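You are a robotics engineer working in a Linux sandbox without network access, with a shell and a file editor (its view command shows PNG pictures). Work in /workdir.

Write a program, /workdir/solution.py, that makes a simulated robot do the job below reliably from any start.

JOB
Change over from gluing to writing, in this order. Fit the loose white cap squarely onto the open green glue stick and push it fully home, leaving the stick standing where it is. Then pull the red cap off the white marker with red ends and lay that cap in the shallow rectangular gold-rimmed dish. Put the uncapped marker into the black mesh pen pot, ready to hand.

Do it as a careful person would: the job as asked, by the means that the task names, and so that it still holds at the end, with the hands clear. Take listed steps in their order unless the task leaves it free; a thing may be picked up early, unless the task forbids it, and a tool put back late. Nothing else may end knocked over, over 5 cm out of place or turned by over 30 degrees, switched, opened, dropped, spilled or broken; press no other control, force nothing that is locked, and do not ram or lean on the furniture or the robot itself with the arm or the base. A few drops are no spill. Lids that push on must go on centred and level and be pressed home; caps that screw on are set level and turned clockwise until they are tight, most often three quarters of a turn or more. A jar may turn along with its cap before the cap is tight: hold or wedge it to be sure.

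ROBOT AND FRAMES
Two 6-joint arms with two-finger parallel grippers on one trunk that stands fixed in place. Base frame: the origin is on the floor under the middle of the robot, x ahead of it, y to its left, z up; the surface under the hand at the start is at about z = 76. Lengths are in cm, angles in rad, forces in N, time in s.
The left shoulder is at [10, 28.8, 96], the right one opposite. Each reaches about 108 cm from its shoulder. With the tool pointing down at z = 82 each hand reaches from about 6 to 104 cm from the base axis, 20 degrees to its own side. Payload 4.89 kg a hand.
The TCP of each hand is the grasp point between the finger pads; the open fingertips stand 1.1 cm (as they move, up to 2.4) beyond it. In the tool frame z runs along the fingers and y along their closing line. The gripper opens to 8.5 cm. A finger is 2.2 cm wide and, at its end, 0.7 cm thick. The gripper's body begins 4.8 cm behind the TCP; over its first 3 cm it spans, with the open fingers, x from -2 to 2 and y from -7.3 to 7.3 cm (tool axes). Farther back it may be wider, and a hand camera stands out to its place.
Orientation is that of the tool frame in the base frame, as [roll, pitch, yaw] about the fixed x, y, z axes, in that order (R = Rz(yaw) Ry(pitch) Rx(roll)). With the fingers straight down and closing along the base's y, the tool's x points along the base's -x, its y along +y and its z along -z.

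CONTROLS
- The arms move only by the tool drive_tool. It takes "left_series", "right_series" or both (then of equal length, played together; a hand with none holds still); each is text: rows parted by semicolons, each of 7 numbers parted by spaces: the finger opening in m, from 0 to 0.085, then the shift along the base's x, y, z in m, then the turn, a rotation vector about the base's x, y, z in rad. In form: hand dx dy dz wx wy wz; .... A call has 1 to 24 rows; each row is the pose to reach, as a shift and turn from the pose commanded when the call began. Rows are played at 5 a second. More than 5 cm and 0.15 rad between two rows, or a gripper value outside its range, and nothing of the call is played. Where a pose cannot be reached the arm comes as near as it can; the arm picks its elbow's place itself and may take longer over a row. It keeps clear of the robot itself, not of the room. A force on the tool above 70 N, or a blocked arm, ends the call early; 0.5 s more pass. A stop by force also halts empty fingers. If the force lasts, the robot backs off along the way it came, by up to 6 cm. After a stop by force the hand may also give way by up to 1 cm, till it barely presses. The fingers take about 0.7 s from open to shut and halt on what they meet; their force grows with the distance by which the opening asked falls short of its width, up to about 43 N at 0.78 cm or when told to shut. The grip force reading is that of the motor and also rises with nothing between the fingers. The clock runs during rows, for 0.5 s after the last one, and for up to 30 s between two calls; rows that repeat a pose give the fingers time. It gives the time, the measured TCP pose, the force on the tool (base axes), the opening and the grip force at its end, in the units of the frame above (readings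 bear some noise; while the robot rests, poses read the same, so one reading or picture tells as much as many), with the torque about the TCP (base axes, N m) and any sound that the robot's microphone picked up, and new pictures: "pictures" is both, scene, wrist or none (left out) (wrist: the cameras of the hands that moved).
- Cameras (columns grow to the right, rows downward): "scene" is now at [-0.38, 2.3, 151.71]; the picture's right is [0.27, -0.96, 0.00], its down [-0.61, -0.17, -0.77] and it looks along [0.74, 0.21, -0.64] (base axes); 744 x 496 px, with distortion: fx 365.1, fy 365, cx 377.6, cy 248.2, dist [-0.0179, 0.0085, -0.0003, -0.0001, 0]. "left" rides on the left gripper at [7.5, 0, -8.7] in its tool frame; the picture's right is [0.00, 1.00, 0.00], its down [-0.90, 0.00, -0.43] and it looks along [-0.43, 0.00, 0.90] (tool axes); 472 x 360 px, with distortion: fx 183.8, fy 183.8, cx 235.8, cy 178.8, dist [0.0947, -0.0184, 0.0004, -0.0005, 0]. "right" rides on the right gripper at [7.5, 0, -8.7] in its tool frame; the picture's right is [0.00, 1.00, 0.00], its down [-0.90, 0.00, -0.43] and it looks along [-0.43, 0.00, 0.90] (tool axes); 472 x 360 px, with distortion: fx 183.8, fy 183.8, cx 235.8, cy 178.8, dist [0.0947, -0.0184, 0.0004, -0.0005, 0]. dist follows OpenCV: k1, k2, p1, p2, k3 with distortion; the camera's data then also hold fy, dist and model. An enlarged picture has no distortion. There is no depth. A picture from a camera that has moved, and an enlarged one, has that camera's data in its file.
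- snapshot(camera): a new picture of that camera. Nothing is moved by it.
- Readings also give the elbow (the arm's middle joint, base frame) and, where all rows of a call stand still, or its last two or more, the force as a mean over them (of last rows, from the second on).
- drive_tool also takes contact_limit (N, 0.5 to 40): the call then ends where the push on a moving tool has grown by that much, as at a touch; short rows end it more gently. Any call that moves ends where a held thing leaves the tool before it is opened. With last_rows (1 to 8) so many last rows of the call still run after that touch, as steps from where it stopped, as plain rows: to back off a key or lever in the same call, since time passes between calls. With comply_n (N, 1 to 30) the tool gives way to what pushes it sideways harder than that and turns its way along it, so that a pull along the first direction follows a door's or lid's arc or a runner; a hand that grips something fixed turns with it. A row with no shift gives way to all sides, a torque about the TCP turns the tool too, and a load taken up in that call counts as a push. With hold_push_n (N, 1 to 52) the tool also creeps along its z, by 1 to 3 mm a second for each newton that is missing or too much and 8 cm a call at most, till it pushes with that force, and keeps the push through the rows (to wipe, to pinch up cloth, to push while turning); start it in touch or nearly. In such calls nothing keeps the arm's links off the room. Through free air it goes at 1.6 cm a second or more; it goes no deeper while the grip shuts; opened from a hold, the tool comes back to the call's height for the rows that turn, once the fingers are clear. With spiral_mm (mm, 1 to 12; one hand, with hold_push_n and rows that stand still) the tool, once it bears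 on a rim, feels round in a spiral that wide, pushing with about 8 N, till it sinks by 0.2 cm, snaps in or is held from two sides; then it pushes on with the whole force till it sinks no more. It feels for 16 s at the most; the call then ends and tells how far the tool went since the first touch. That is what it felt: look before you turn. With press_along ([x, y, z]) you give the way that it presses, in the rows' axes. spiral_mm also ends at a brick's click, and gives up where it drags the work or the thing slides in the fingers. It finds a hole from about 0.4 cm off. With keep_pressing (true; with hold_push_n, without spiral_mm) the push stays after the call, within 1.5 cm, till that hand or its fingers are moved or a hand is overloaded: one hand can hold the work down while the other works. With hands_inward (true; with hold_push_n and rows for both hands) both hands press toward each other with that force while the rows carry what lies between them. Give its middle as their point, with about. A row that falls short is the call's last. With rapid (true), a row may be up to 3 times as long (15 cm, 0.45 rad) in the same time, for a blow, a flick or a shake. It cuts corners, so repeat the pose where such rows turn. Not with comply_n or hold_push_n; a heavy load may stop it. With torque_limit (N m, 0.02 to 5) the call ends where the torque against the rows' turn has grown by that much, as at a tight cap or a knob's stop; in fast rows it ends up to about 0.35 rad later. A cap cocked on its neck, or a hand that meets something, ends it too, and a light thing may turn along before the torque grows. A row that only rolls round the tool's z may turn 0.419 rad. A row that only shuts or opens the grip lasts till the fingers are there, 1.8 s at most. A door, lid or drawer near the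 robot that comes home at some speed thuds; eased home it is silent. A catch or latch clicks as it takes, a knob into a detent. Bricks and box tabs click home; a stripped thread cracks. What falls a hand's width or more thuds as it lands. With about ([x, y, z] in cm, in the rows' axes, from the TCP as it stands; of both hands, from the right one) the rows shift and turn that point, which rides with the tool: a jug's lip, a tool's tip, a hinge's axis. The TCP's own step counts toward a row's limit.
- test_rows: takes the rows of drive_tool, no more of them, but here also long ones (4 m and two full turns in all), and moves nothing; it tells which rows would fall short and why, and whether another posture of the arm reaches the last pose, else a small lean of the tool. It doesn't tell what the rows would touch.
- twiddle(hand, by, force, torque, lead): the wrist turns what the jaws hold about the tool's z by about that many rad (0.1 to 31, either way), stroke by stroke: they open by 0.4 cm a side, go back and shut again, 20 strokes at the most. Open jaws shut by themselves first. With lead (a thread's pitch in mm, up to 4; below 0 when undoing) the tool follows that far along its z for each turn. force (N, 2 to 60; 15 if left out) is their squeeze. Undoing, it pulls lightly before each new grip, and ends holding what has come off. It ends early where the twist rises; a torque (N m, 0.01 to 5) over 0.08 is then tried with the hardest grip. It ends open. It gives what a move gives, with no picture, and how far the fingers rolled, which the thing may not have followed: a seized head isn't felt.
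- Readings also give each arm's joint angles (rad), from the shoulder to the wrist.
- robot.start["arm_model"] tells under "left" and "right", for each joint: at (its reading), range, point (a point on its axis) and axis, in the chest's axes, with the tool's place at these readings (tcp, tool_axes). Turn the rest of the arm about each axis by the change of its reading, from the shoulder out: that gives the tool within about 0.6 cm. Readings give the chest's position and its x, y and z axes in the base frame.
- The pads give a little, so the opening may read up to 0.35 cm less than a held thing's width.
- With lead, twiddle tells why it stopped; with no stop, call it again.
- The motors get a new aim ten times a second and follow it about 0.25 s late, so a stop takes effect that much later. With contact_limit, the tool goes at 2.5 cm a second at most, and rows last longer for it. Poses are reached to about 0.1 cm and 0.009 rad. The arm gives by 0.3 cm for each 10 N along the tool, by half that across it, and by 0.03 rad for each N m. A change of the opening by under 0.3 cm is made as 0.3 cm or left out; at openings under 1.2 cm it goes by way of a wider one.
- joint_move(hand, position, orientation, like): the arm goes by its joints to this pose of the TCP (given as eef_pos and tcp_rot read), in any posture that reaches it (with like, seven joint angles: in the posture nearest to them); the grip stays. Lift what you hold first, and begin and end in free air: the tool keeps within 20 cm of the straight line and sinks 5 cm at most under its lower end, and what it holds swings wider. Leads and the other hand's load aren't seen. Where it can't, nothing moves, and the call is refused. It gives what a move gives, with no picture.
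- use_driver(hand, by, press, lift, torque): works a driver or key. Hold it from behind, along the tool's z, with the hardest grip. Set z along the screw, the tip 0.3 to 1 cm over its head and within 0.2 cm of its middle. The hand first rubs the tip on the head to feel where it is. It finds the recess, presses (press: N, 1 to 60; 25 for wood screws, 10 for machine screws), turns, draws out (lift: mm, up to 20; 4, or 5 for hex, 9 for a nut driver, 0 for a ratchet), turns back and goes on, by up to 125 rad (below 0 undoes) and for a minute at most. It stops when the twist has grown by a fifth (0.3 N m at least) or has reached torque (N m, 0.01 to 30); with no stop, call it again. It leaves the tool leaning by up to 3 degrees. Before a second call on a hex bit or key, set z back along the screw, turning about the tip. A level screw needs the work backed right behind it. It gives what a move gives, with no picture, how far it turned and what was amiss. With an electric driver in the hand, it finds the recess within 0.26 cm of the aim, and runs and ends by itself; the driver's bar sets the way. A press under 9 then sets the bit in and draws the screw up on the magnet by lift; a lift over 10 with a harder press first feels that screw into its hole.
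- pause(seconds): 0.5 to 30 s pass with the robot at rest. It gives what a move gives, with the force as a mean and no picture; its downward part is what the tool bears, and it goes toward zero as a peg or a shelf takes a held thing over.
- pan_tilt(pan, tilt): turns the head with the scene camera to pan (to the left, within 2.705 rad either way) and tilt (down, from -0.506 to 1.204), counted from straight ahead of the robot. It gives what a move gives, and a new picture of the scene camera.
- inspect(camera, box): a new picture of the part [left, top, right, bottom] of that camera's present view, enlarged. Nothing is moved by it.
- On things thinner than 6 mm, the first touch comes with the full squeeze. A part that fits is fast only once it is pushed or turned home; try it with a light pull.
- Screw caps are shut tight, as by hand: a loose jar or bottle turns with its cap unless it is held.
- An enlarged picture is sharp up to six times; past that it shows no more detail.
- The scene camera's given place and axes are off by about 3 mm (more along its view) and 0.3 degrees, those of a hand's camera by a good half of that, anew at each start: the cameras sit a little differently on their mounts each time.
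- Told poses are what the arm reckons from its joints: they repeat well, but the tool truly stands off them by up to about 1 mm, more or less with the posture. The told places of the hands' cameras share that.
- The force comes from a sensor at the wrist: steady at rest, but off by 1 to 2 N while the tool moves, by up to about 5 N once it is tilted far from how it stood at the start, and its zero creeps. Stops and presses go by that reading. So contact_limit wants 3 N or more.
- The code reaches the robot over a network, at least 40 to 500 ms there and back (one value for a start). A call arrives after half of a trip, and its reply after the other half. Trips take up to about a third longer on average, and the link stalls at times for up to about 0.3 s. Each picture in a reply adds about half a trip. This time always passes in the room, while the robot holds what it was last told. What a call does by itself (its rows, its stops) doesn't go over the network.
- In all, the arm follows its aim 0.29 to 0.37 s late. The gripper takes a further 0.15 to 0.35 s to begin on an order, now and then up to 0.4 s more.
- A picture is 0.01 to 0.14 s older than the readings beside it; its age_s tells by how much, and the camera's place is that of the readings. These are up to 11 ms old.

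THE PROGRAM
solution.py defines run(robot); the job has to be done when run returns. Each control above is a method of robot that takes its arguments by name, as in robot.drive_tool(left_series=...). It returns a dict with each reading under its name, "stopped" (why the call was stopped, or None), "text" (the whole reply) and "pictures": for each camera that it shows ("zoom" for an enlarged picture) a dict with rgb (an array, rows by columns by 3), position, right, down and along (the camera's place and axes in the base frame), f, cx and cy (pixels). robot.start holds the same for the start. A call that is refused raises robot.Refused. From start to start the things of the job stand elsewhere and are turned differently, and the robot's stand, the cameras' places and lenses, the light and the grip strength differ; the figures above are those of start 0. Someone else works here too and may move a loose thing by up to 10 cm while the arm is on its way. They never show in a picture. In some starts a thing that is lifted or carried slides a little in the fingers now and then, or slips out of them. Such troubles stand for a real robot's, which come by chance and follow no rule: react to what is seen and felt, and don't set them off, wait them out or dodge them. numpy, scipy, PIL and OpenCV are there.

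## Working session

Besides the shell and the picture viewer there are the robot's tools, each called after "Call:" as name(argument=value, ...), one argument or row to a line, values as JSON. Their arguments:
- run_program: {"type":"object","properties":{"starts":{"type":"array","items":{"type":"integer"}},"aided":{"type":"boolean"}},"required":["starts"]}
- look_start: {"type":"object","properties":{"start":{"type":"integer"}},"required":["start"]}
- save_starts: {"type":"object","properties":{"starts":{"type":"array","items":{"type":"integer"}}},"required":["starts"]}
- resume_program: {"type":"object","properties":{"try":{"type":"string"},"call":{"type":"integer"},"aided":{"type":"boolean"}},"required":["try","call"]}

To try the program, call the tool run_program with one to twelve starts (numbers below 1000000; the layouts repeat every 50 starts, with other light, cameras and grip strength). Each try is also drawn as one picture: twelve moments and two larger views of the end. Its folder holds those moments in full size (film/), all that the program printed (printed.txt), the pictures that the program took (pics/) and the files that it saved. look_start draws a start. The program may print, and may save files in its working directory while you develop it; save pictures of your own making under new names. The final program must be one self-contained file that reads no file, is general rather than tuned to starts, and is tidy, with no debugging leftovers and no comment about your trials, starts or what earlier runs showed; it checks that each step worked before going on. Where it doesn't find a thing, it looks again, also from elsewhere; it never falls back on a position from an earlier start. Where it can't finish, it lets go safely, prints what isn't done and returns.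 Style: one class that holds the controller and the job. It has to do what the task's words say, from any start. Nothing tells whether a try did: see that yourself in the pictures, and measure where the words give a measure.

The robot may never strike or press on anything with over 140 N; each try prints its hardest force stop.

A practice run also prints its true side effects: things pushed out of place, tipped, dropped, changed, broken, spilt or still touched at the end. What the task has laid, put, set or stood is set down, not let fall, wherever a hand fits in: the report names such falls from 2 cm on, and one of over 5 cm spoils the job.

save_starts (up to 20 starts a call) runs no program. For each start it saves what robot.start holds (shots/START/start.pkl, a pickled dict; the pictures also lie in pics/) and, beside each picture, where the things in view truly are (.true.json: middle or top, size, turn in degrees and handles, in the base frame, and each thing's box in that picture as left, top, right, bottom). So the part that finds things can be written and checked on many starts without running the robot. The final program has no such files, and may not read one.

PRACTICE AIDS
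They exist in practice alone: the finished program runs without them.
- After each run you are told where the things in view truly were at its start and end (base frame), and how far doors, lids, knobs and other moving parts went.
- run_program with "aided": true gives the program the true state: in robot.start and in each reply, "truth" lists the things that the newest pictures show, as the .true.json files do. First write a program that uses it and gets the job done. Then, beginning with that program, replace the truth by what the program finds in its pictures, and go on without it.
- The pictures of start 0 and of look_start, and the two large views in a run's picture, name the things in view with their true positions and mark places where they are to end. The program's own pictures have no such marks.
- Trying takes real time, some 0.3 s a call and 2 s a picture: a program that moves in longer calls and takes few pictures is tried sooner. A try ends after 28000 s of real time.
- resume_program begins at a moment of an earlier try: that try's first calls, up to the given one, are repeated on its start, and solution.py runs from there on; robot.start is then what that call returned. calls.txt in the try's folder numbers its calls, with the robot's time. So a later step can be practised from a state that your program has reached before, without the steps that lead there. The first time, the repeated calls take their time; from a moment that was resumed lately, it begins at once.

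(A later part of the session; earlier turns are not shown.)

```bash
cd /workdir && cat src/d_grip.py src/e_glue.py
```

```text
    # ---- picking up and setting down ----

    def room_for(self, hand, pose, opening, skip=()):
        """The arm's clearance on the way down to a pose; None where it does not reach."""
        angles = [self.solve(hand, pose[0] + rise * Z, pose[1], 0.25) for rise in (0, 4, HOVER)]
        if any(q is None for q in angles):
            return None
        spheres = np.vstack([self.arm_spheres(hand, q, opening) for q in angles])
        return min(self.clearance(spheres, skip), self.clearance(spheres[spheres[:, 3] > 1.5], skip, TABLE + 0.7))

    def best_pose(self, offers, opening, skip=()):
        """Of (hand, pose, cost) offers, the hand and the pose with room enough and the least cost."""
        best = None
        for hand, pose, cost in sorted(offers, key=lambda offer: offer[2]):
            if best is not None and 2.0 - cost <= best[0]:
                break
            room = self.room_for(hand, pose, opening, skip)
            if room is not None and room > 0.1:
                merit = min(room, 2.0) - cost - 0.1 * abs(self.solve(hand, *pose)[5] - self.joints(hand)[5])
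                if best is None or merit > best[0]:
                    best = merit, hand, pose
        if best is None:
            raise Trouble("there is no room for a hand")
        return best[1:]

    @staticmethod
    def rod_grip(rod, spot, lean, side, tip_below):
        """Grip from above on a level rod, spot cm from its tail, the fingers leaning along it."""
        up, _, way = rod[1].T
        z = np.sin(lean) * way - np.cos(lean) * up
        past = (tip_below - 1.1 * abs(np.sin(lean))) / np.cos(lean)
        return rod[0] + spot * way + (past - FINGERTIP) * z, frame(z, side * way)

    def take(self, hand, name, pose):
        """Shut the fingers on a thing at this pose and note how it then lies between them."""
        if not -0.7 < self.fingers(hand, 0) - 2 * KINDS[name].radius < 0.45:
            raise Trouble("the fingers did not get the %s" % name)
        self.things.pop(name, None)
        self.note_hold(hand, name, pose)

    def release(self, hand, opening):
        self.held.pop(hand, None)
        self.fingers(hand, opening)

    def in_hand(self, hand):
        """Pose of what a hand holds."""
        return compose(self.pose(hand), self.held[hand][1])

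    def tool_for(self, hand, pose):
        """Tool pose that brings what a hand holds to this pose."""
        return compose(pose, inverse(self.held[hand][1]))

    def pick(self, name, offers, opening):
        """Pick a thing up by the best of the grips that offers() gives for where it lies; gives the hand."""
        hand, (p, R) = self.best_pose(offers(), opening, [name])
        for _ in range(4):
            self.park(OTHER[hand])
            self.opening[hand] = opening
            self.travel(hand, p + HOVER * Z, R)
            for other in list(self.things):
                if other != name and self.clearance(beads(p, p, 8, 1), set(self.things) - {other}) < 0:
                    self.spot(other, hand)
            moved, looked = self.confirm(name, hand), hand
            hand, (p, R) = self.best_pose(offers(), opening, [name])
            if moved < 2.5 and hand == looked:
                break
        else:
            raise Trouble("the %s does not stay in one place" % name)
        self.travel(hand, p + HOVER * Z, R)
        if self.move(hand, p, R, step=1.0, contact_limit=6, may_stop=True)["stopped"]:
            if self.pose(hand)[0][2] > p[2] + 0.9:
                raise Trouble("the fingers met something on the way to the %s" % name)
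            self.shift(hand, 0.35 * Z)
        self.take(hand, name, self.things[name])
        self.shift(hand, HOVER * Z, step=2.0)
        return hand

    def feel_down(self, hand, p, R, above, below):
        """Go straight down toward a pose, slowly near it, until something is felt; gives how far above it."""
        reply = self.move(hand, p + above * Z, R, step=1.0, contact_limit=5, may_stop=True)
        if not reply["stopped"]:
            reply = self.move(hand, p - below * Z, R, step=0.2, contact_limit=4, may_stop=True)
        return self.pose(hand)[0][2] - p[2] if reply["stopped"] else -np.inf

    def bare_spots(self):
        """Places that both arms reach where the head's camera saw nothing but the table's wood."""
        tones = self.classify("scene", self.head)["tones"]
        for x, y in itertools.product(range(50, 70, 4), range(-24, 40, 8)):
            around = self.pixels(tones, project(self.head, [x, y, TABLE] + np.vstack([3 * RING, 6 * RING])))
            if np.mean((np.hypot(*(around[:, :2] - WOOD).T) < 0.12) & (np.abs(around[:, 2]) < 0.35)) > 0.9:
                yield np.array([x, y, TABLE])

    def set_down(self, hand, *postures):
        """Put what a hand holds on a free spot, with the first of these axes that has room, turned as suits."""
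        name, here = self.held[hand][0], self.in_hand(hand)[0]
        kind, offers = KINDS[name], []
        for (rank, axes), spot, way in itertools.product(enumerate(postures), self.bare_spots(), RING[::2]):
            R = turn(azimuth(way) * Z) @ axes
            height = TABLE - self.outline(name, (np.zeros(3), R))[:, 2].min()
            crowding = max(0, 6 + kind.length / 2 - self.clearance(beads(spot, spot, 0, 1)))
            offers.append((hand, self.tool_for(hand, (at_height(spot - kind.length / 2 * R[:, 2], height), R)),
                           3 * rank + 0.2 * crowding + 0.02 * np.linalg.norm(spot - here) + 0.02 * abs(spot[1])))
        opening = 2 * kind.radius + 1.6
        _, (p, R) = self.best_pose(offers, opening)
        self.travel(hand, p + 7 * Z, R)
        self.feel_down(hand, p, R, 1.2, 0.8)
        self.things[name] = compose((p, R), self.held[hand][1])
        self.release(hand, opening)
        self.shift(hand, HOVER * Z, step=2.0)

    def put_back(self, hand):
        """Set down what a hand holds in the posture that has the fingers steepest; a marker's tail stays raised."""
        name, (_, axes) = self.held[hand]
        way = axes[:, 2]
        down = max([np.cross(way, Y), np.cross(Y, way)] + [way, -way] * (name == "lid"), key=lambda v: v[2])
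        slopes = (0.0, 0.2) if down[2] > 0.6 else (0.2, 0.35, 0.6)
        self.set_down(hand, *[frame(-down - slope * way, Y).T @ axes for slope in slopes])

    def free_hands(self, keep=None):
        """Take the hands away from whatever they are at, and set down what they hold but for the thing to keep."""
        holder = next(iter(self.held), None)
        for hand in HANDS:
            if hand != holder:
                self.release(hand, min(8.5, self.last[hand + "_width"] + 2))
                self.withdraw(hand)
        if holder:
            self.rise(holder)
            if self.held[holder][0] != keep:
                self.put_back(holder)
                self.park(holder)
    # ---- the glue stick ----

    def lid_grips(self):
        """Grips from above on a lid with its mouth down; else leaning ones, to give it a quarter turn."""
        foot, axes = self.things["lid"]
        for hand in HANDS:
            cost = 0.01 * np.linalg.norm(foot - self.shoulder(hand))
            if axes[2, 2] > 0.5:
                over_stick = self.solve(hand, self.things["stick"][0] + 18 * Z, frame(-Z, -X), 0.25)
                for way in RING:
                    yield hand, (foot + (LID_H + 0.2) * Z, frame(-Z, way)), cost + 5 * (over_stick is None)
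                continue
            for back in RING if axes[2, 2] < -0.5 else [axes[:, 2]]:
                for lean, side, extra in ((0.93, Z, 0.0), (0.64, -Z, 0.8)):
                    z = -np.sin(lean) * back - np.cos(lean) * Z
                    yield hand, (foot + LID_H / 2 * axes[:, 2] + (0.5 - FINGERTIP) * z, frame(z, side)), cost + extra

    def pick_lid(self):
        """Pick the lid up with its mouth down, righting it first if need be; gives the hand."""
        for _ in range(6):
            hand = self.pick("lid", self.lid_grips, 5.0)
            axes, z = self.in_hand(hand)[1], self.pose(hand)[1][:, 2]
            if axes[2, 2] < 0.5:
                self.set_down(hand, turn(np.pi / 2 * unit(np.cross(Z, z))) @ axes)
            elif self.solve(hand, self.things["stick"][0] + 18 * Z, frame(-Z, -X), 0.25) is None:
                self.set_down(hand, axes)
            else:
                return hand
        raise Trouble("the lid cannot be stood on its mouth")

    def aim_lid(self, hand):
        """Hold the lid over the glue, in line with the stick; gives the tool's pose with the lid on its seat."""
        for _ in range(6):
            seat = self.things["stick"][0] + SEAT * Z
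            p, R = self.tool_for(hand, (seat, self.in_hand(hand)[1]))
            if np.linalg.norm(p + 6 * Z - self.pose(hand)[0]) > 3:
                offers = [(hand, self.tool_for(hand, (seat, frame(Z, way))), 0.0) for way in RING]
                _, (p, R) = self.best_pose(offers, 4.0, ["stick"])
                self.travel(hand, p + 6 * Z, R)
            else:
                self.move(hand, p + 6 * Z, R, step=1.0)
            lid, stick = self.outline("lid", self.in_hand(hand)), self.things["stick"]
            picture = self.look(hand, np.vstack([lid, self.outline("stick", stick)]))
            stick, quality, _ = self.fit("stick", stick, [picture], hidden=[lid])
            if quality < KINDS["stick"].least_match:
                self.confirm("stick", hand)
                continue
            self.things["stick"] = stick
            self.check_lid(hand, picture)
            self.dev_aim(hand, self.in_hand(hand), stick, quality, 0)
            if np.hypot(*(stick[0] - self.in_hand(hand)[0])[:2]) < 0.2:
                return self.tool_for(hand, (stick[0] + SEAT * Z, self.in_hand(hand)[1]))
        raise Trouble("the lid does not come in line with the stick")

    def press(self, hand, force):
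        self.play({hand: [self.pose(hand)] * 8}, hold_push_n=force, may_stop=True)

    def seat_lid(self, hand):
        for _ in range(3):
            p, R = self.aim_lid(hand)
            height = self.feel_down(hand, p, R, 2.2, 0.6)
            self.log('touch %.2f' % height, self.last[hand + '_wrist_force'])
            if -0.6 < height < 0.6:
                break
            self.shift(hand, 4 * Z, step=1.0)
        else:
            raise Trouble("the lid does not go onto the stick")
        self.things["capped stick"] = self.things.pop("stick")
        self.heard = ""
        self.press(hand, 24)
        self.log('pushed %.2f' % (self.pose(hand)[0][2] - p[2]), self.last[hand + '_wrist_force'], self.T.get('glue stick cap', {}).get('centre'), self.T.get('glue stick', {}).get('centre'))
        self.release(hand, 4.0)
        self.shift(hand, 6 * Z, step=1.5)
        self.confirm("capped stick", hand)

    def press_lid(self):
        """Push the lid home from above with shut fingers, and check that its top is as low as it should be."""
        hand = self.look_closely("capped stick")
        top = self.things["capped stick"][0] + (CAPPED_H + FINGERTIP) * Z
        _, (p, R) = self.best_pose([(hand, (top, frame(-Z, way)), 0.0) for way in RING], 0.0, ["capped stick"])
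        self.opening[hand] = 0.0
        self.travel(hand, p + 4 * Z, R)
        height = self.feel_down(hand, p, R, 1.2, 0.5)
        if not np.isfinite(height):
            del self.things["capped stick"]
            raise Trouble("the lid is not on the stick")
        if height < 1.0:
            self.press(hand, 28)
            self.shift(hand, 1.5 * Z, step=0.5)
            height = self.feel_down(hand, p, R, 1.0, 0.5)
        self.log('top %.2f' % height)
        self.shift(hand, 5 * Z, step=1.5)
        if abs(height) > 0.2:
            raise Trouble("the lid is not home")

    def cap_glue(self):
        if "capped stick" not in self.things:
            self.survey("stick", "marker", "pot", "lid")
            self.seat_lid(self.pick_lid())
        if "snap" not in self.heard:
            self.press_lid()
```

```bash
cd /workdir && cat src/f_marker.py src/g_run.py
```

```text
    # ---- the marker, from hand to hand ----

    def clash(self, one, two):
        """Whether two hands with these poses would be in each other's way."""
        hands = [self.hand_spheres(None, *pose, 3.4) for pose in (one, two)]
        return self.apart(*(spheres[spheres[:, 3] > 1.5] for spheres in hands)) < 1.1

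    def marker_grips(self, taker, grip):
        """Grips from above on the lying marker, best those that leave this grip free for the taker."""
        marker, spots = self.things[self.marker], np.arange(5, 12.1 if self.marker == "marker" else 8.6, 0.5)
        for spot, lean, side in itertools.product(spots, (0, -0.35, -0.7, 0.35, 0.7), (1, -1)):
            pose = self.rod_grip(marker, spot, lean, side, MARKER_R - 0.1)
            cost = 0.08 * abs(spot - 6.5) + max(-lean, 4 * lean) + 0.5 * (side < 0)
            yield OTHER[taker], pose, cost + 6 * self.clash(pose, compose(marker, grip))
            yield taker, pose, cost + 6

    def meeting(self, tail_hand, visits):
        """A level pose for the marker in free air, where each hand reaches these poses in the marker's frame."""
        for z, x, y, angle in itertools.product((93, 99, 105), (56, 62, 50), (-6, 0, -12), (0.8, 1.1, 0.5)):
            marker = np.array([x, y * INWARD[tail_hand], z]), frame(heading(angle * INWARD[tail_hand]), Z)
            angles = [[self.solve(hand, *compose(marker, visit), 0.3) for visit in visits[hand]] for hand in HANDS]
            if all(q is not None and abs(q[5]) < 2.98 for q in angles[0] + angles[1]):
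                arms = [np.vstack([self.arm_spheres(hand, q, 3.4) for q in qs]) for hand, qs in zip(HANDS, angles)]
                if (self.clearance(np.vstack(arms), floor=TABLE + 3) > 3
                        and self.apart(*(arm[arm[:, 3] > 1.5] for arm in arms)) > 0.8):
                    return marker
        raise Trouble("there is no place for the hands to meet")

    def hand_over(self, giver, tail_hand, grip, *later):
        """Pass the marker to the other hand, which takes this grip; the giver is to reach the later ones."""
        taker, name = OTHER[giver], self.held[giver][0]
        away = compose(grip, (-6 * Z, np.eye(3)))
        self.check_marker(giver)
        marker = self.meeting(tail_hand, {giver: [inverse(self.held[giver][1]), *later], taker: [grip, away]})
        self.log('meeting', marker[0], marker[1][:, 2])
        self.travel(giver, *self.tool_for(giver, marker))
        if self.check_marker(giver) > 0.5:
            self.move(giver, *self.tool_for(giver, marker))
        self.opening[taker] = 3.4
        self.travel(taker, *compose(self.in_hand(giver), away))
        for _ in range(3):
            self.move(taker, *compose(self.in_hand(giver), grip), step=1.5)
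            self.take(taker, name, self.in_hand(giver))
            self.check_marker(taker)
            if np.linalg.norm(self.held[taker][1][0] - inverse(grip)[0]) < (0.2 if taker == tail_hand else 0.7):
                break
            self.held[giver] = name, compose(inverse(self.pose(giver)), self.in_hand(taker))
            self.release(taker, 3.4)
        else:
            raise Trouble("the %s hand gets no good hold of the marker" % taker)
        self.release(giver, 3.4)

    @staticmethod
    def tail_grip(bite, dip):
        """Grip on the marker's last bite cm, in its own frame, with the fingers dip steeper than it."""
        R = turn(-dip * Y)
        return bite * Z - R @ [0.6, 0, FINGERTIP], R

    def take_by_tail(self, hand, grip):
        """Bring the lying marker into this hand, by way of the other one; gives that one's grip on the cap."""
        for _ in range(3):
            giver = self.pick(self.marker, lambda: self.marker_grips(hand, grip), 3.4)
            marker = self.held[giver][1]
            if giver != hand and not self.clash(inverse(marker), grip):
                cap_grip = self.rod_grip(ORIGIN, 11.5, 0, np.sign(marker[1][0, 2]), CAP_R)
                self.hand_over(giver, hand, grip, cap_grip)
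                return cap_grip
            self.set_down(giver, frame(X, Z))
        raise Trouble("the marker cannot be brought into the %s hand" % hand)

    def gap(self, holder):
        """How far the cap in one hand is drawn off the marker in the other."""
        (tail, axes), (mouth, _) = self.in_hand(holder), self.in_hand(OTHER[holder])
        return (mouth - tail) @ axes[:, 2] - BARREL_END

    def pull_cap(self, holder, cap_grip):
        """Pull the cap off with the free hand, and leave it hanging on the marker's nose."""
        puller = OTHER[holder]
        self.check_marker(holder)
        marker = self.in_hand(holder)
        way = marker[1][:, 2]
        self.move(puller, *compose(marker, cap_grip), step=2.0)
        self.take(puller, "marker", marker)
        self.heard = ""
        self.shift(puller, 0.9 * way, step=0.3)
        if "pop" not in self.heard:
            raise Trouble("the cap did not come off")
        self.marker = "bare marker"
        self.held[holder] = self.marker, self.held[holder][1]
        self.held[puller] = "cap", compose(self.held[puller][1], (BARREL_END * Z, np.eye(3)))
        for _ in range(6):
            if abs(GAP - self.gap(holder)) < 0.04:
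                break
            self.shift(puller, (GAP - self.gap(holder)) * way)
        self.dev_gap(holder, 'after')
        self.release(puller, 3.6)
        self.withdraw(puller)

    # ---- the dish ----

    @staticmethod
    def nib(marker):
        return marker[0] + MARKER_L * marker[1][:, 2]

    def reach(self, lane, depth, height, aside=0.0, level=False):
        """Joint angles that bring the nib this far past the dish's rim or as near as may be, and that depth."""
        R = turn(level * lane.slope * np.cross(lane.way, Z)) @ lane.axes
        start = at_height(lane.entry + aside * INWARD[lane.hand] * np.cross(Z, lane.way), height) - R @ lane.nib
        near, far, trial, found = depth - 15, depth, depth, None
        while far - near > 0.02:
            q = self.solve(lane.hand, start + trial * lane.way, R, 0.06)
            near, far, found = (near, trial, found) if q is None else (trial, far, q)
            trial = (near + far) / 2
        if found is None:
            raise Trouble("the dish is out of reach")
        return found, near

    @staticmethod
    def stripping_height(lane, depth):
        """The nib's height at which the marker clears the dish's rim and its cap does not."""
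        return DISH_RIM + 0.88 - depth * np.tan(lane.slope)

    def lane_room(self, lane, angles):
        """The arm's least clearance at these joint angles, not counting the fingertips and the marker."""
        spheres = np.vstack([self.arm_spheres(lane.hand, q, 1.4) for q in angles])
        return self.clearance(spheres[spheres[:, 3] > 1.5], ["dish", "marker"], CLUTTER)

    def lane(self, hand, marker):
        """The best clear way into the dish's near corner for a marker held so, and its merit."""
        centre, axes = self.things["dish"]
        entry = centre + axes[:, :2] @ (np.sign([-axes[0, 0], -INWARD[hand] * axes[1, 1]]) * (DISH_HALF - [0, 2.2]))
        bearing, way, best = self.outward(hand, entry), marker[1][:, 2], (None, -np.inf)
        for slope in np.radians(np.arange(8, 23)):
            z = heading(bearing, slope + np.arcsin(way[0]))
            R = turn(-0.15 * INWARD[hand] * z) @ frame(z, Z)
            lane = Lane(hand, self.nib(marker), entry, heading(bearing), R, slope)
            height = self.stripping_height(lane, 0)
            depth = self.reach(lane, DEEP, height)[1]
            merit = min(depth, DEEP - 0.3) - max(0.26 - slope, 6 * (slope - 0.26))
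            if depth > 0.3 and merit > best[1]:
                places = [(depth, self.stripping_height(lane, depth)), (-1, height), *((-1, 83.5, v) for v in VIEWS)]
                if self.lane_room(lane, [self.reach(lane, *place)[0] for place in places]) > 0.6:
                    best = lane, merit
        return best

    def choose_hold(self):
        """The hand and the grip on the marker's tail that reach into the dish best."""
        offers = [(self.lane(hand, inverse(self.tail_grip(bite, dip)))[1] + 0.2 * (bite - dip), hand, bite, dip)
                  for hand in HANDS for bite in (0.6, 1.2, 1.8) for dip in (0.35, 0.45, 0.55)]
        merit, hand, bite, dip = max(offers)
        self.log('hold', max(offers))
        if not np.isfinite(merit):
            raise Trouble("the dish is out of reach")
        return hand, self.tail_grip(bite, dip)

    def glide(self, lane, *places, step=0.5):
        """Lead the nib through these places (depth, height, aside) of a lane."""
        angles = [self.joints(lane.hand)] + [self.reach(lane, *place)[0] for place in places]
        passed = [q for a, b in zip(angles, angles[1:]) for q in np.linspace(a, b, 6)[1:]]
        self.log('glide room %.1f' % self.lane_room(lane, passed)) if self.lane_room(lane, passed) < 0.6 else 0
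        if self.lane_room(lane, passed) < -0.3:
            raise Trouble("the %s arm has no room at the dish" % lane.hand)
        self.play({lane.hand: [pose for a, b in zip(angles, angles[1:]) for pose in self.arc(lane.hand, a, b, step)]})

    def inset(self, point):
        """How far a point is inside of the dish's outer edge, seen from above."""
        centre, axes = self.things["dish"]
        beyond = np.abs((point - centre) @ axes[:, :2]) - DISH_HALF + DISH_CORNER
        return DISH_CORNER - np.linalg.norm(np.maximum(beyond, 0)) - min(beyond.max(), 0)

    def best_lane(self, hand):
        lane, _ = self.lane(hand, self.held[hand][1])
        if lane is None:
            raise Trouble("the dish is out of reach")
        return lane

    def approach_dish(self, hand):
        """Carry the marker, level so that the cap stays on, to a place from which the camera sees the dish."""
        lane = self.best_lane(hand)
        for height in range(84, 102, 2):
            q = self.reach(lane, -2, height, 2, level=True)[0]
            if self.clearance(self.arm_spheres(hand, q), floor=CLUTTER) > 2:
                break
        self.log('hover', height)
        self.travel(hand, *self.chain(hand, q)[:2], step=3.0, swivel=0.1)
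        return lane

    def carries_cap(self, hand):
        """Whether the cap hangs on the nose: then far more red shows round the nib than the nose has."""
        nib = self.nib(self.in_hand(hand))
        picture = self.look(hand, nib + 3 * RING)
        self.keep('nose', items=[('bare marker', self.in_hand(hand))])
        square = np.array(list(itertools.product(steps(0.1, 14), steps(0.1, 10), [0])))
        points = nib + square @ frame(nib - picture["position"], Z).T
        area = 0.01 * np.sum(self.pixels(picture["colours"]["red"], project(picture, points)) > 0)
        self.log('nose %.2f' % area)
        return area > 1.4

    def strip_cap(self, lane, lower):
        """Rest the cap in the dish and draw the nose out of it."""
        depth = self.reach(lane, DEEP, self.stripping_height(lane, 0))[1]
        self.log('lane', np.degrees(lane.slope), depth, lane.entry, lane.nib)
        self.glide(lane, (-1, 84), (depth, 84), step=1.0)
        if self.confirm("dish", lane.hand) > 1.0:
            raise Trouble("the dish has moved")
        self.glide(lane, (depth, 80.5), step=1.0)
        self.dev_state(lane, 'over')
        self.glide(lane, *[(at, self.stripping_height(lane, at) - lower) for at in (depth, -1)], (-1.5, 81))
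        self.dev_state(lane, 'stripped')
        self.glide(lane, (-1, 83.5, VIEWS[0]), step=1.5)

    def view_dish(self, hand, points):
        """A picture in which the held marker and the dish's near wall count neither for nor against the cap."""
        picture, (centre, axes) = self.look(hand, points), self.things["dish"]
        red = picture["colours"]["red"]
        least = np.full_like(red, -1)
        for rim, value in (np.vstack([dish_rim(0.1), dish_rim() - 1.5 * Z]), 0), (dish_rim(-0.5), -1):
            self.paint(least, project(picture, centre + rim @ axes.T), value)
        np.maximum(red, least, out=red)
        self.paint(red, project(picture, self.outline("marker", self.in_hand(hand))), 0)
        return picture

    def see_cap(self, lane):
        """The cap's pose in or at the dish, from two pictures."""
        spot = lane.entry + 2.5 * lane.way
        for height, span in ((83.5, 6), (87, 11)):
            pictures = []
            for aside in VIEWS:
                self.glide(lane, (-1, height, aside), step=1.5)
                self.confirm("dish", lane.hand)
                pictures.append(self.view_dish(lane.hand, spot + span * RING))
            zone, eye = np.add.outer(spot[:2], [-span - 1, span + 1]).ravel(), pictures[0]["position"]
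            fits = [self.fit("cap", compose((p + rise * unit(eye - p), R), end), pictures, (X, Y, Z), (Z, R[:, 1]))
                    for p, R in self.candidates("cap", pictures[0], zone, (), 2) for rise in (0.0, 0.8, 1.8)
                    for end in (ORIGIN, (CAP_L * Z, frame(-Z, X)))]
            self.keep_pair(pictures, lane)
            fits = [fit for fit in fits if fit[1] > KINDS["cap"].least_match]
            if fits:
                self.dev_cap(max(fits, key=lambda fit: fit[2]))
                return max(fits, key=lambda fit: fit[2])[0]
        raise Trouble("the red cap is not to be seen at the dish")

    def nudge_cap(self, lane, lip, way, higher):
        """Put the nib on the lower lip of the leaning cap's mouth and walk that over the rim."""
        ahead, across, low = heading(azimuth(way)), INWARD[lane.hand] * np.cross(Z, lane.way), DISH_RIM + 0.3
        drop = max(0.0, lip[2] - low)
        end = at_height(lip + (1.8 * drop + 1.3) * ahead, low)
        points = np.array([lip - 0.9 * way, lip, at_height(lip + 1.8 * drop * ahead, low), end]) - lane.entry
        places = [(point @ lane.way, DISH_RIM + point[2] + higher, point @ across) for point in points]
        depth, aside = self.reach(lane, *places[-1])[1], places[-1][2]
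        self.glide(lane, (places[0][0], 82, places[0][2]), places[0], step=1.0)
        self.dev_state(lane, 'before')
        self.glide(lane, *places[1:], step=0.25)
        self.dev_state(lane, 'pushed')
        self.glide(lane, (depth, low + 0.35, aside), (places[0][0] - 0.3, low + 0.9, places[0][2]), (-1.5, 82))
        self.dev_state(lane, 'after')

    def lay_cap(self, hand):
        """Leave the cap in the dish, and see to it that it lies there and does not lean on the rim."""
        lane = self.approach_dish(hand)
        for lower in (0, 0.15, 0.3):
            self.check_marker(hand)
            if not self.carries_cap(hand):
                break
            self.confirm("dish", hand)
            lane = self.best_lane(hand)
            self.strip_cap(lane, lower)
        for higher in (0, -0.15, 0.15, -0.3, None):
            mouth, axes = self.see_cap(lane)
            lip = mouth - (CAP_BORE - 0.12) * frame(axes[:, 2], Z)[:, 0]
            self.log('lip', lip, self.inset(lip))
            if lip[2] < DISH_RIM - 0.2 or not -1.0 < self.inset(lip) < 1.3 or higher is None:
                break
            self.check_marker(hand)
            self.nudge_cap(lane._replace(nib=self.nib(self.held[hand][1])), lip, axes[:, 2], higher)
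        middle = mouth + CAP_L / 2 * axes[:, 2]
        self.log('inset %.2f' % self.inset(middle), middle)
        if self.inset(middle) < 0.7 or middle[2] > DISH_RIM + 0.7:
            raise Trouble("the red cap is not in the dish")

    def uncap_marker(self):
        if not self.held:
            if self.marker != "marker":
                raise Trouble("the marker and its cap have fallen apart")
            self.survey("capped stick", "pot", "dish", "marker")
            for name in ("capped stick", "pot", "dish"):
                self.look_closely(name)
            hand, grip = self.choose_hold()
            self.pull_cap(hand, self.take_by_tail(hand, grip))
        self.lay_cap(*self.held)

    # ---- the pen pot ----

    def pot_offers(self, hand):
        """Tool poses that stand the held marker in the pot, clear of its rim."""
        floor, down = self.things["pot"][0] + POT_FLOOR * Z, np.sign(self.held[hand][1][1][2, 2])
        for slope, way, spin in itertools.product((0.15, 0.32, 0.5), RING[::2], RING[::2]):
            up = unit(Z + slope * way)
            marker = floor - 4.5 * slope * way + (down > 0) * MARKER_L * up, frame(-down * up, spin)
            pose = self.tool_for(hand, marker)
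            if self.solve(hand, *pose, 0.25) is not None:
                spheres = self.hand_spheres(hand, *pose, 3.0)
                x, y, z = (spheres[:, :3] - self.things["pot"][0]).T
                gap = np.min(np.hypot(np.hypot(x, y) - POT_R, np.maximum(z - POT_H, 0)) - spheres[:, 3])
                if gap > 0.5:
                    yield hand, pose, max(0, 1.5 - gap) + slope

    def marker_in_pot(self):
        """Whether one of the marker's red ends shows in the pot's mouth."""
        hand = self.look_closely("pot")
        mouth = self.things["pot"][0] + np.vstack([POT_R * RING + POT_H * Z, (POT_R + 1) * RING + MARKER_L * Z])
        picture = self.look(hand, mouth)
        inside = np.zeros(picture["rgb"].shape[:2], np.uint8)
        self.paint(inside, project(picture, mouth), 1)
        self.keep('pot', items=[('pot', self.things['pot'])]); self.log('in pot %.4f' % np.mean(picture["colours"]["red"][inside > 0] > 0.5))
        return np.mean(picture["colours"]["red"][inside > 0] > 0.5) > 0.004

    def stand_in_pot(self, hand):
        for _ in range(4):
            _, (p, R) = self.best_pose(self.pot_offers(hand), 3.0, ["pot"])
            self.travel(hand, p + HOVER * Z, R)
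            if max(self.check_marker(hand), self.confirm("pot", hand)) < 0.6:
                break
        _, (p, R) = self.best_pose(self.pot_offers(hand), 3.0, ["pot"])
        self.travel(hand, p + HOVER * Z, R)
        height = self.feel_down(hand, p, R, 1.5, 0.8)
        self.log('pot floor %.2f' % height, R[:, 2])
        if height > 1.5 or self.confirm("pot", hand) > 1.5:
            raise Trouble("the marker did not go into the pot")
        self.release(hand, 3.0)
        self.shift(hand, HOVER * Z, step=2.0)

    def stow_marker(self):
        if not self.held:
            self.survey("capped stick", "pot")
            if self.marker_in_pot():
                return
            self.survey("capped stick", "pot", self.marker)
            hand = "left" if self.things["pot"][0][1] > 0 else "right"
            self.take_by_tail(hand, self.tail_grip(1.5, 0.4))
            self.withdraw(OTHER[hand])
        (hand,) = self.held
        if not any(self.room_for(hand, pose, 3.0, ["pot"]) for _, pose, _ in self.pot_offers(hand)):
            self.hand_over(hand, hand, self.rod_grip(ORIGIN, 7.7, -0.9, -1, 0.6))
            self.withdraw(hand)
        self.stand_in_pot(*self.held)
        if not self.marker_in_pot():
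            raise Trouble("the marker is not in the pot")

    # ---- the job ----

    def persist(self, step, keep=None):
        """Try a step until it works, clearing up after each trouble; tells whether it did."""
        for attempt in range(ATTEMPTS):
            try:
                if attempt:
                    self.free_hands(keep)
                step()
                return True
            except (Trouble, self.robot.Refused) as trouble:
                print("Trouble:", trouble)
                self.log('TROUBLE', trouble)
        return False

    def run(self):
        todo = [(self.cap_glue, "push the white cap home on the glue stick"),
                 (self.uncap_marker, "lay the marker's red cap in the dish"),
                 (self.stow_marker, "put the uncapped marker into the pen pot")]
        while todo and self.persist(todo[0][0], keep="bare marker"):
            todo.pop(0)
        if not self.persist(self.free_hands):
            todo.append((None, "clear the hands"))
        print("Not done: " + "; ".join(words for _, words in todo) if todo else "Done.")
```

```bash
cd /workdir && cat src/x_dev.py sm.sh lg.sh rs.sh; cat src/z_resume.py src/t_ex.py; cat ov.py; ls runs | tail -5; ls runs/042* | head -40
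```

```text
# ---- dev ----
import pickle, time
NAMES = {'stick': 'glue stick', 'capped stick': 'glue stick', 'lid': 'glue stick cap', 'marker': 'red marker', 'bare marker': 'red marker',
         'cap': 'red marker cap', 'pot': 'pen pot', 'dish': 'gold-rimmed dish'}
MID = {'stick': 4.15, 'capped stick': 4.15, 'lid': 1.35, 'marker': 6.1, 'bare marker': 6.1, 'cap': 1.85, 'pot': 4.9, 'dish': -0.9}
np.set_printoptions(precision=2, suppress=True, linewidth=170)
PASSIVE = False
STATE = None
LOG = open('log.txt', 'w')
class Dev(Job):
    records = []; n = 0; T = {}; quality = 0
    def log(self, *a): print('%3d %4.0f' % (self.n, self.last['time_s']), *a, file=LOG, flush=True)
    def call(self, name, **k):
        self.states[self.n] = self.dump()
        r = Job.call(self, name, **k); self.n += 1
        if r.get('truth'): self.T = {t['name']: t for t in r['truth']}
        h = [l for l in r['text'].split('\n') if 'heard' in l]
        if r.get('stopped') or h: self.log('   ', (r.get('stopped') or '')[:90], *h)
        return r
    states = {}
    def dump(self):
        slim = lambda p: dict(p, rgb=p['rgb'].shape)
        d = {a: b for a, b in self.__dict__.items() if a not in ('robot', 'last', 'pic', 'T')}
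        d['head'] = slim(d['head']); d['mounts'] = {h: slim(m) for h, m in d['mounts'].items()}
        if 'lane_now' in d: d['lane_now'] = tuple(d['lane_now'])
        return pickle.dumps(d)
    def err(self, name, pose):
        t = self.T.get(NAMES[name])
        if t is None: return 'notruth'
        return '%s tilt %s' % (pose[0] + MID[name] * pose[1][:, 2] - t['centre'], t['tilt'])
    def look(self, camera, points=None):
        p = Job.look(self, camera, points); self.pic = p; self.cam = camera
        return p
    def keep(self, tag, **k):
        p = {a: b for a, b in self.pic.items() if a not in ('colours', 'tones')}
        p['rgb'] = cv2.imencode('.png', p['rgb'])[1]
        self.records.append(dict(tag=tag, n=self.n, pic=p, cam=self.cam, grey=self.grey, T=dict(self.T), things=dict(self.things), held=dict(self.held),
                                 last={k: v for k, v in self.last.items() if 'width' in k}, tools={h: self.pose(h) for h in HANDS}, **k))
    def keep_pair(self, pictures, lane):
        for p in pictures: self.pic = p; self.keep('pair', lane=tuple(lane), red=np.int8(100 * p['colours']['red']))
    def fit(self, *a, **k):
        r = Job.fit(self, *a, **k); self.fitted = r; return r
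    def measure(self, name, camera, pose):
        ok = Job.measure(self, name, camera, pose)
        self.log('measure', name, camera, 'q %.2f s %.0f' % self.fitted[1:], 'z', self.fitted[0][1][:, 2], '' if ok else 'REJECT', self.err(name, self.fitted[0]))
        self.keep('measure', name=name, pose=pose)
        return ok
    def take(self, hand, name, pose):
        try: Job.take(self, hand, name, pose)
        finally: self.log('take', hand, name, 'w', self.last[hand + '_width'], 'F', self.last[hand + '_grasp_force'], self.err(name, self.in_hand(hand)) if hand in self.held else '')
    def check_marker(self, hand):
        name, before = self.held[hand][0], self.in_hand(hand)
        d = Job.check_marker(self, hand); p, R = self.held[hand][1]
        self.log('hold', hand, name, 'moved %.2f q %.2f' % (d, min(s[1] for s in self.seen)), '(%.2f %.2f)' % tuple(s[0] for s in self.seen), p, 'ang %.1f' % np.degrees(np.arctan2(R[0, 2], R[2, 2])), 'err', self.err(name, self.in_hand(hand)))
        self.keep('hold', hand=hand, name=name, before=before, items=[(name, self.in_hand(hand))], hidden=())
        return d
    def check_lid(self, hand, picture):
        before = self.in_hand(hand)
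        try: Job.check_lid(self, hand, picture)
        finally:
            self.log('hold', hand, 'lid', 'moved %.2f q %.2f s %.0f' % (np.linalg.norm(self.fitted[0][0] - before[0]), *self.fitted[1:]), 'err', self.err('lid', self.fitted[0]))
            self.keep('hold', hand=hand, name='lid', before=before, items=[('lid', self.fitted[0])])
    def dev_aim(self, hand, lid, stick, a, b):
        self.keep('aim', items=[('lid', lid), ('stick', stick)]); self.log('aim %.2f %.2f' % (a, b), 'lid', self.err('lid', lid), 'stick', self.err('stick', stick), 'off', stick[0] - lid[0])
    def dev_gap(self, holder, tag):
        a = OTHER[holder]; cap, mk = self.in_hand(a), self.in_hand(holder)
        pic = self.look(a, np.vstack([self.outline('cap', cap), self.outline('cap', (cap[0] - 3 * cap[1][:, 2], cap[1]))]))
        self.keep('gap', items=[('cap', cap), ('bare marker', mk)], holder=holder, told=self.gap(holder))
        t = self.T; d = np.array(t['red marker cap']['centre']) - t['red marker']['centre'] if 'red marker cap' in t and 'red marker' in t else np.zeros(3)
        self.log('gap', tag, 'told %.2f' % self.gap(holder), 'true %.2f' % (np.linalg.norm(d) - 5.3), 'w', self.last[a + '_width'], self.last[holder + '_width'])
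    def dev_state(self, lane, tag, picture=False):
        h = lane.hand; p, R = self.pose(h); nib = p + R @ lane.nib
        if picture:
            self.look(h, np.vstack([at_height(lane.entry, 78) + 2 * X + 4 * RING, nib + 2 * RING])); self.keep('state', what=tag, lane=tuple(lane), items=[('bare marker', self.in_hand(h))])
        d = self.T.get('gold-rimmed dish'); c = self.T.get('red marker cap'); m = self.T.get('red marker')
        f = lambda v: '(%.1f %.1f %.2f)' % (v[0] - d['centre'][0] + 5.6, (v[1] - d['centre'][1]) * INWARD[h] + 7.9, v[2])
        self.log(tag, 'nib', f(nib), 'cap', c and '%s %s %s' % (f(c['centre']), c['tilt'], c['yaw']), 'mk', m and m['tilt'], self.err('bare marker', self.in_hand(h)) if picture else '')
    def travel(self, hand, *a, **k):
        self.slope = []; Job.travel(self, hand, *a, **k)
    def play(self, paths, *a, **k):
        for h, path in paths.items():
            if self.held.get(h, [0])[0] == 'bare marker' and len(path) > 15 and not getattr(self, 'laid', 0):
                s = [-np.degrees(np.arcsin((R @ self.held[h][1][1])[2, 2])) for p, R in path]
                if max(s) > 20 and max(s) < 50: self.log('slope', min(s), max(s))
        return Job.play(self, paths, *a, **k)
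    def lay_cap(self, hand):
        Job.lay_cap(self, hand); self.laid = 1
    def dev_fitted(self, *f): self.fitted = f
    def dev_seen(self, *s): self.seen = getattr(self, 'seen', [])[-1:] + [s]
    def dev_cap(self, best):
        self.keep('cap', items=[('cap', best[0])]); self.log('cap q %.2f s %.0f' % best[1:], best[0][1][:, 2], self.err('cap', best[0]))
def run(robot):
    if STATE:
        import base64
        j = Dev.__new__(Dev); j.__dict__.update(pickle.loads(base64.b64decode(STATE))); j.robot = robot; j.last = robot.start
        for p in [j.head, *j.mounts.values()]: p['rgb'] = np.zeros(p['rgb'], np.uint8)
        if hasattr(j, 'lane_now'): j.lane_now = Lane(*j.lane_now)
    else: j = Dev(robot)
    try: j.run()
    except Exception as e:
        import traceback; j.log(traceback.format_exc()); print("EXC", e)
    finally:
        pickle.dump(j.records, open('rec.pkl', 'wb')); j.states[j.n] = j.dump(); pickle.dump(j.states, open('states.pkl', 'wb')); j.log('cpu %.0f' % time.process_time())
#!/bin/bash
# compact summary of dev runs
for r in runs/$1*; do echo -n "== ${r#runs/}: "; python3 - $r <<'P'
import sys,re
out=[]; rej=0
for l in open(sys.argv[1]+'/log.txt'):
    l=l.rstrip(); n=l[:3].strip(); t=re.sub(r' +',' ',l[9:])
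    if t.startswith('hold ') and ' moved ' in t:
        m=float(t.split('moved ')[1].split()[0]); q=float(t.split(' q ')[1].split()[0]); e=re.search(r'err \[(.*?)\]',t); e=max(abs(float(x)) for x in e.group(1).split()) if e else 0
        if m>0.3 or e>0.35 or q<0.4: out.append('%s hold %s m%.2f q%.1f e%.1f'%(n,t.split()[2],m,q,e))
    elif t.startswith('measure'):
        e=re.search(r'\] ?(REJECT )?\[(.*?)\]',t); e=max(abs(float(x)) for x in e.group(2).split()) if e else 0
        if 'REJECT' in t: rej+=1
        if ('REJECT' in t and rej<5) or ('REJECT' not in t and e>(2.5 if 'scene' in t else 0.5)): out.append('%s %s%s e%.1f'%(n,t[8:].split(' z ')[0],' REJ' if 'REJ' in t else '',e))
    elif t.startswith(('TROUBLE','glide','slope','top','touch','inset','pot floor')): out.append('%s %s'%(n,t.split(' [')[0][:60]))
    elif t.startswith(('stripped','pushed nib')): out.append(t[:4]+t.split('cap')[1].split(' mk')[0].rsplit(' ',1)[0])
    elif t.startswith('lane'): out.append('lane %.0f/%.1f'%tuple(map(float,t.split()[1:3])))
    elif t.startswith('gap'): out.append('gap '+t.split()[5])
    elif t.startswith('hold ('): out.append(t.split('),')[1].strip(' )').replace("'",'').replace(',',''))
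    elif t.startswith('cap q'): out.append(t[4:10])
    elif t.startswith('in pot'): out.append(t)
    elif 'stopped' in t and 'as much as was asked' not in t and 'left the tool' not in t: out.append('%s %s'%(n,t.strip()[:100]))
    elif 'Error' in l or 'File' in l: out.append(l)
print('; '.join(out)[:900])
P
done
#!/bin/bash
# lg.sh pattern run...
p=$1; shift; for d in "$@"; do for r in runs/${d}*; do echo "== $r"; grep -E "$p" $r/log.txt | cut -c1-200; done; done
#!/bin/bash
# rs.sh SRCFILE RUN CALL : build solution.py that resumes with the job's state of that moment
cd /workdir; ./mk.sh $1; python3 - "$2" "$3" <<'P'
import sys,pickle,base64
st=pickle.load(open('runs/%s/states.pkl'%sys.argv[1],'rb'))[int(sys.argv[2])]
s=open('solution.py').read().replace('STATE = None','STATE = %r'%base64.b64encode(st).decode()); open('solution.py','w').write(s)
P

ARM = {'point': [[6.0, -42.0, 0.0], [-0.84, -30.01, 0.0], [-0.84, -30.01, 0.0], [11.02, -38.33, 42.05], [44.96, -18.95, 45.1], [38.67, -7.93, 45.1], [47.37, -2.98, 35.11]], 'axis': [[0.0, 0.0, 1.0], [-0.4957, 0.8685, 0.0], [0.0, 0.0, 0.0], [-0.4957, 0.8685, 0.0], [0.4957, -0.8685, 0.0], [-0.8685, -0.4957, -0.0008], [0.0015, -0.0011, -1.0]], 'range': [[-2.9671, 2.9671], [-1.6581, 1.9548], [0.0, 0.0], [0.0349, 2.8623], [-1.1519, 4.7648], [-2.9671, 2.9671], [-3.0543, 3.0543]], 'tcp': [47.39, -2.99, 20.9], 'tool_axes': [[-1.0, 0.0022, -0.0015], [0.0022, 1.0, -0.0011], [0.0015, -0.0011, -1.0]]}
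def run(robot):
    robot.start.setdefault('arm_model', {'right': ARM})
    robot.start.setdefault('chest position', [0, 0, 96])
    Job(robot).run()

    def run(self):
        (hand,) = self.held
        self.check_marker(hand)
        _, (p, R) = self.best_pose(self.pot_offers(hand), 3.0, ["pot"])
        start, goal = self.joints(hand), self.solve(hand, p + HOVER * Z, R)
        self.log('joints', start, goal)
        way = [start, self.raised(hand, goal, 6), goal]
        path = [pose for a, b in zip(way, way[1:]) for pose in self.arc(hand, a, b, 2.0, 0.06)]
        for i in range(0, len(path), 6):
            self.play({hand: path[i:i + 6]}); self.log(self.last[hand + '_width'], self.last[hand + '_grasp_force'], self.in_hand(hand)[1][:, 2]); self.check_marker(hand)
        for i in range(3):
            self.call('pause', seconds=5); self.check_marker(hand)
import sys,pickle,cv2,numpy as np
def load():
    g={}; exec(''.join(open('src/'+f).read() for f in ('a_head.py','b_motion.py','c_vision.py','d_grip.py','e_glue.py','f_marker.py')),g); return g
G=load(); globals().update({k:v for k,v in G.items() if not k.startswith('__')})
NAMES = {'stick': 'glue stick', 'capped stick': 'glue stick', 'lid': 'glue stick cap', 'marker': 'red marker', 'bare marker': 'red marker','cap': 'red marker cap', 'pot': 'pen pot', 'dish': 'gold-rimmed dish'}
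MID = {'stick': 4.15, 'capped stick': 4.15, 'lid': 1.35, 'marker': 6.1, 'bare marker': 6.1, 'cap': 1.85, 'pot': 4.9, 'dish': -0.9}
np.set_printoptions(precision=2,suppress=True,linewidth=170)
def recs(run):
    out=pickle.load(open(f'runs/{run}/rec.pkl','rb'))
    for r in out: r['run']=run
    return out
def job(r):
    j=Job.__new__(Job); j.grey=r['grey']; j.things=dict(r['things']); j.held=dict(r['held']); j.last=r.get('last',{'left_width':2.6}); j.pose=lambda h: r['tools'][h]
    j.dev_fitted=lambda *f: setattr(j,'fitted',f); j.dev_seen=lambda *s: setattr(j,'seen',getattr(j,'seen',[])[-1:]+[s]); j.log=j.keep=lambda *a,**k: None
    pic=dict(r['pic'],rgb=cv2.imdecode(r['pic']['rgb'],1)); return j,j.classify(r['cam'],pic)
def draw(j,pic,items,colour=None,hidden=()):
    im=(255*(pic['rgb'][...,::-1]/255.)**0.7).astype(np.uint8).copy()
    for name,pose in items:
        if name in('dish','pot'):
            h=cv2.convexHull(np.round(16*project(pic,j.outline(name,pose))).astype(np.int32)); cv2.polylines(im,[h],True,(0,255,0),1,cv2.LINE_AA,4)
        else:
            for u in project(pic,j.edges(name,pose,pic,hidden)[0]@pose[1].T+pose[0]): cv2.circle(im,tuple(int(v) for v in np.round(16*u)),14,(0,0,255) if 'mark' not in name and name!='cap' else (0,255,0),-1,cv2.LINE_AA,4)
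    if colour:
        c=np.clip(pic['colours'][colour]*127+128,0,255).astype(np.uint8); im=np.hstack([im,np.dstack([c]*3)])
    return im
def err(r,name,pose):
    t=r['T'].get(NAMES[name]); return None if t is None else pose[0]+MID[name]*pose[1][:,2]-t['centre']
def sheet(ims,cols,w,name='v/m.png'):
    h=max(int(im.shape[0]*w/im.shape[1]) for im in ims); out=[]
    for im in ims:
        im=cv2.resize(im,(w,int(im.shape[0]*w/im.shape[1])),interpolation=cv2.INTER_AREA); t=np.zeros((h,w,3),np.uint8); t[:im.shape[0]]=im; out.append(t)
    while len(out)%cols: out.append(out[0]*0)
    cv2.imwrite(name,np.vstack([np.hstack(out[i:i+cols]) for i in range(0,len(out),cols)]))
def label(im,s): cv2.putText(im,s,(5,22),0,0.7,(0,255,255),2); return im
if __name__=='__main__':
    ims=[]; mask=sys.argv[1][-1]=='m'
    for a in sys.argv[3:]:
        run,ns=a.split(':')
        for r in recs(run):
            if str(r['n']) in ns.split(','):
                j,pic=job(r)
                if r['tag']=='measure':
                    n=r['name']; j.look=lambda *a: pic; j.measure(n,r['cam'],r['pose']); pose,q,sh=j.fitted
                    ims.append(label(draw(j,pic,[(n,pose)],KINDS[n].parts[0].colour if mask else None,j.others(n,r['cam'])),'%s %d %s %.2f %.2f'%(run[:3]+run[9:],r['n'],n,q,sh))); print(run,r['n'],n,err(r,n,pose))
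                else: ims.append(label(draw(j,pic,r.get('items',[])),'%s %d'%(run,r['n'])))
    sheet(ims,int(sys.argv[1].strip('m')),int(sys.argv[2]))
042_start34
042_start35
042_start36
042_start37
042_start38
runs/042_start24:
calls.txt
film
film.png
log.txt
pics
printed.txt
rec.pkl
solution.py
states.pkl

runs/042_start28:
calls.txt
film
film.png
log.txt
pics
printed.txt
rec.pkl
solution.py
states.pkl

runs/042_start29:
calls.txt
film
film.png
log.txt
pics
printed.txt
rec.pkl
solution.py
states.pkl

runs/042_start30:
calls.txt
film
film.png
log.txt
pics
printed.txt
```

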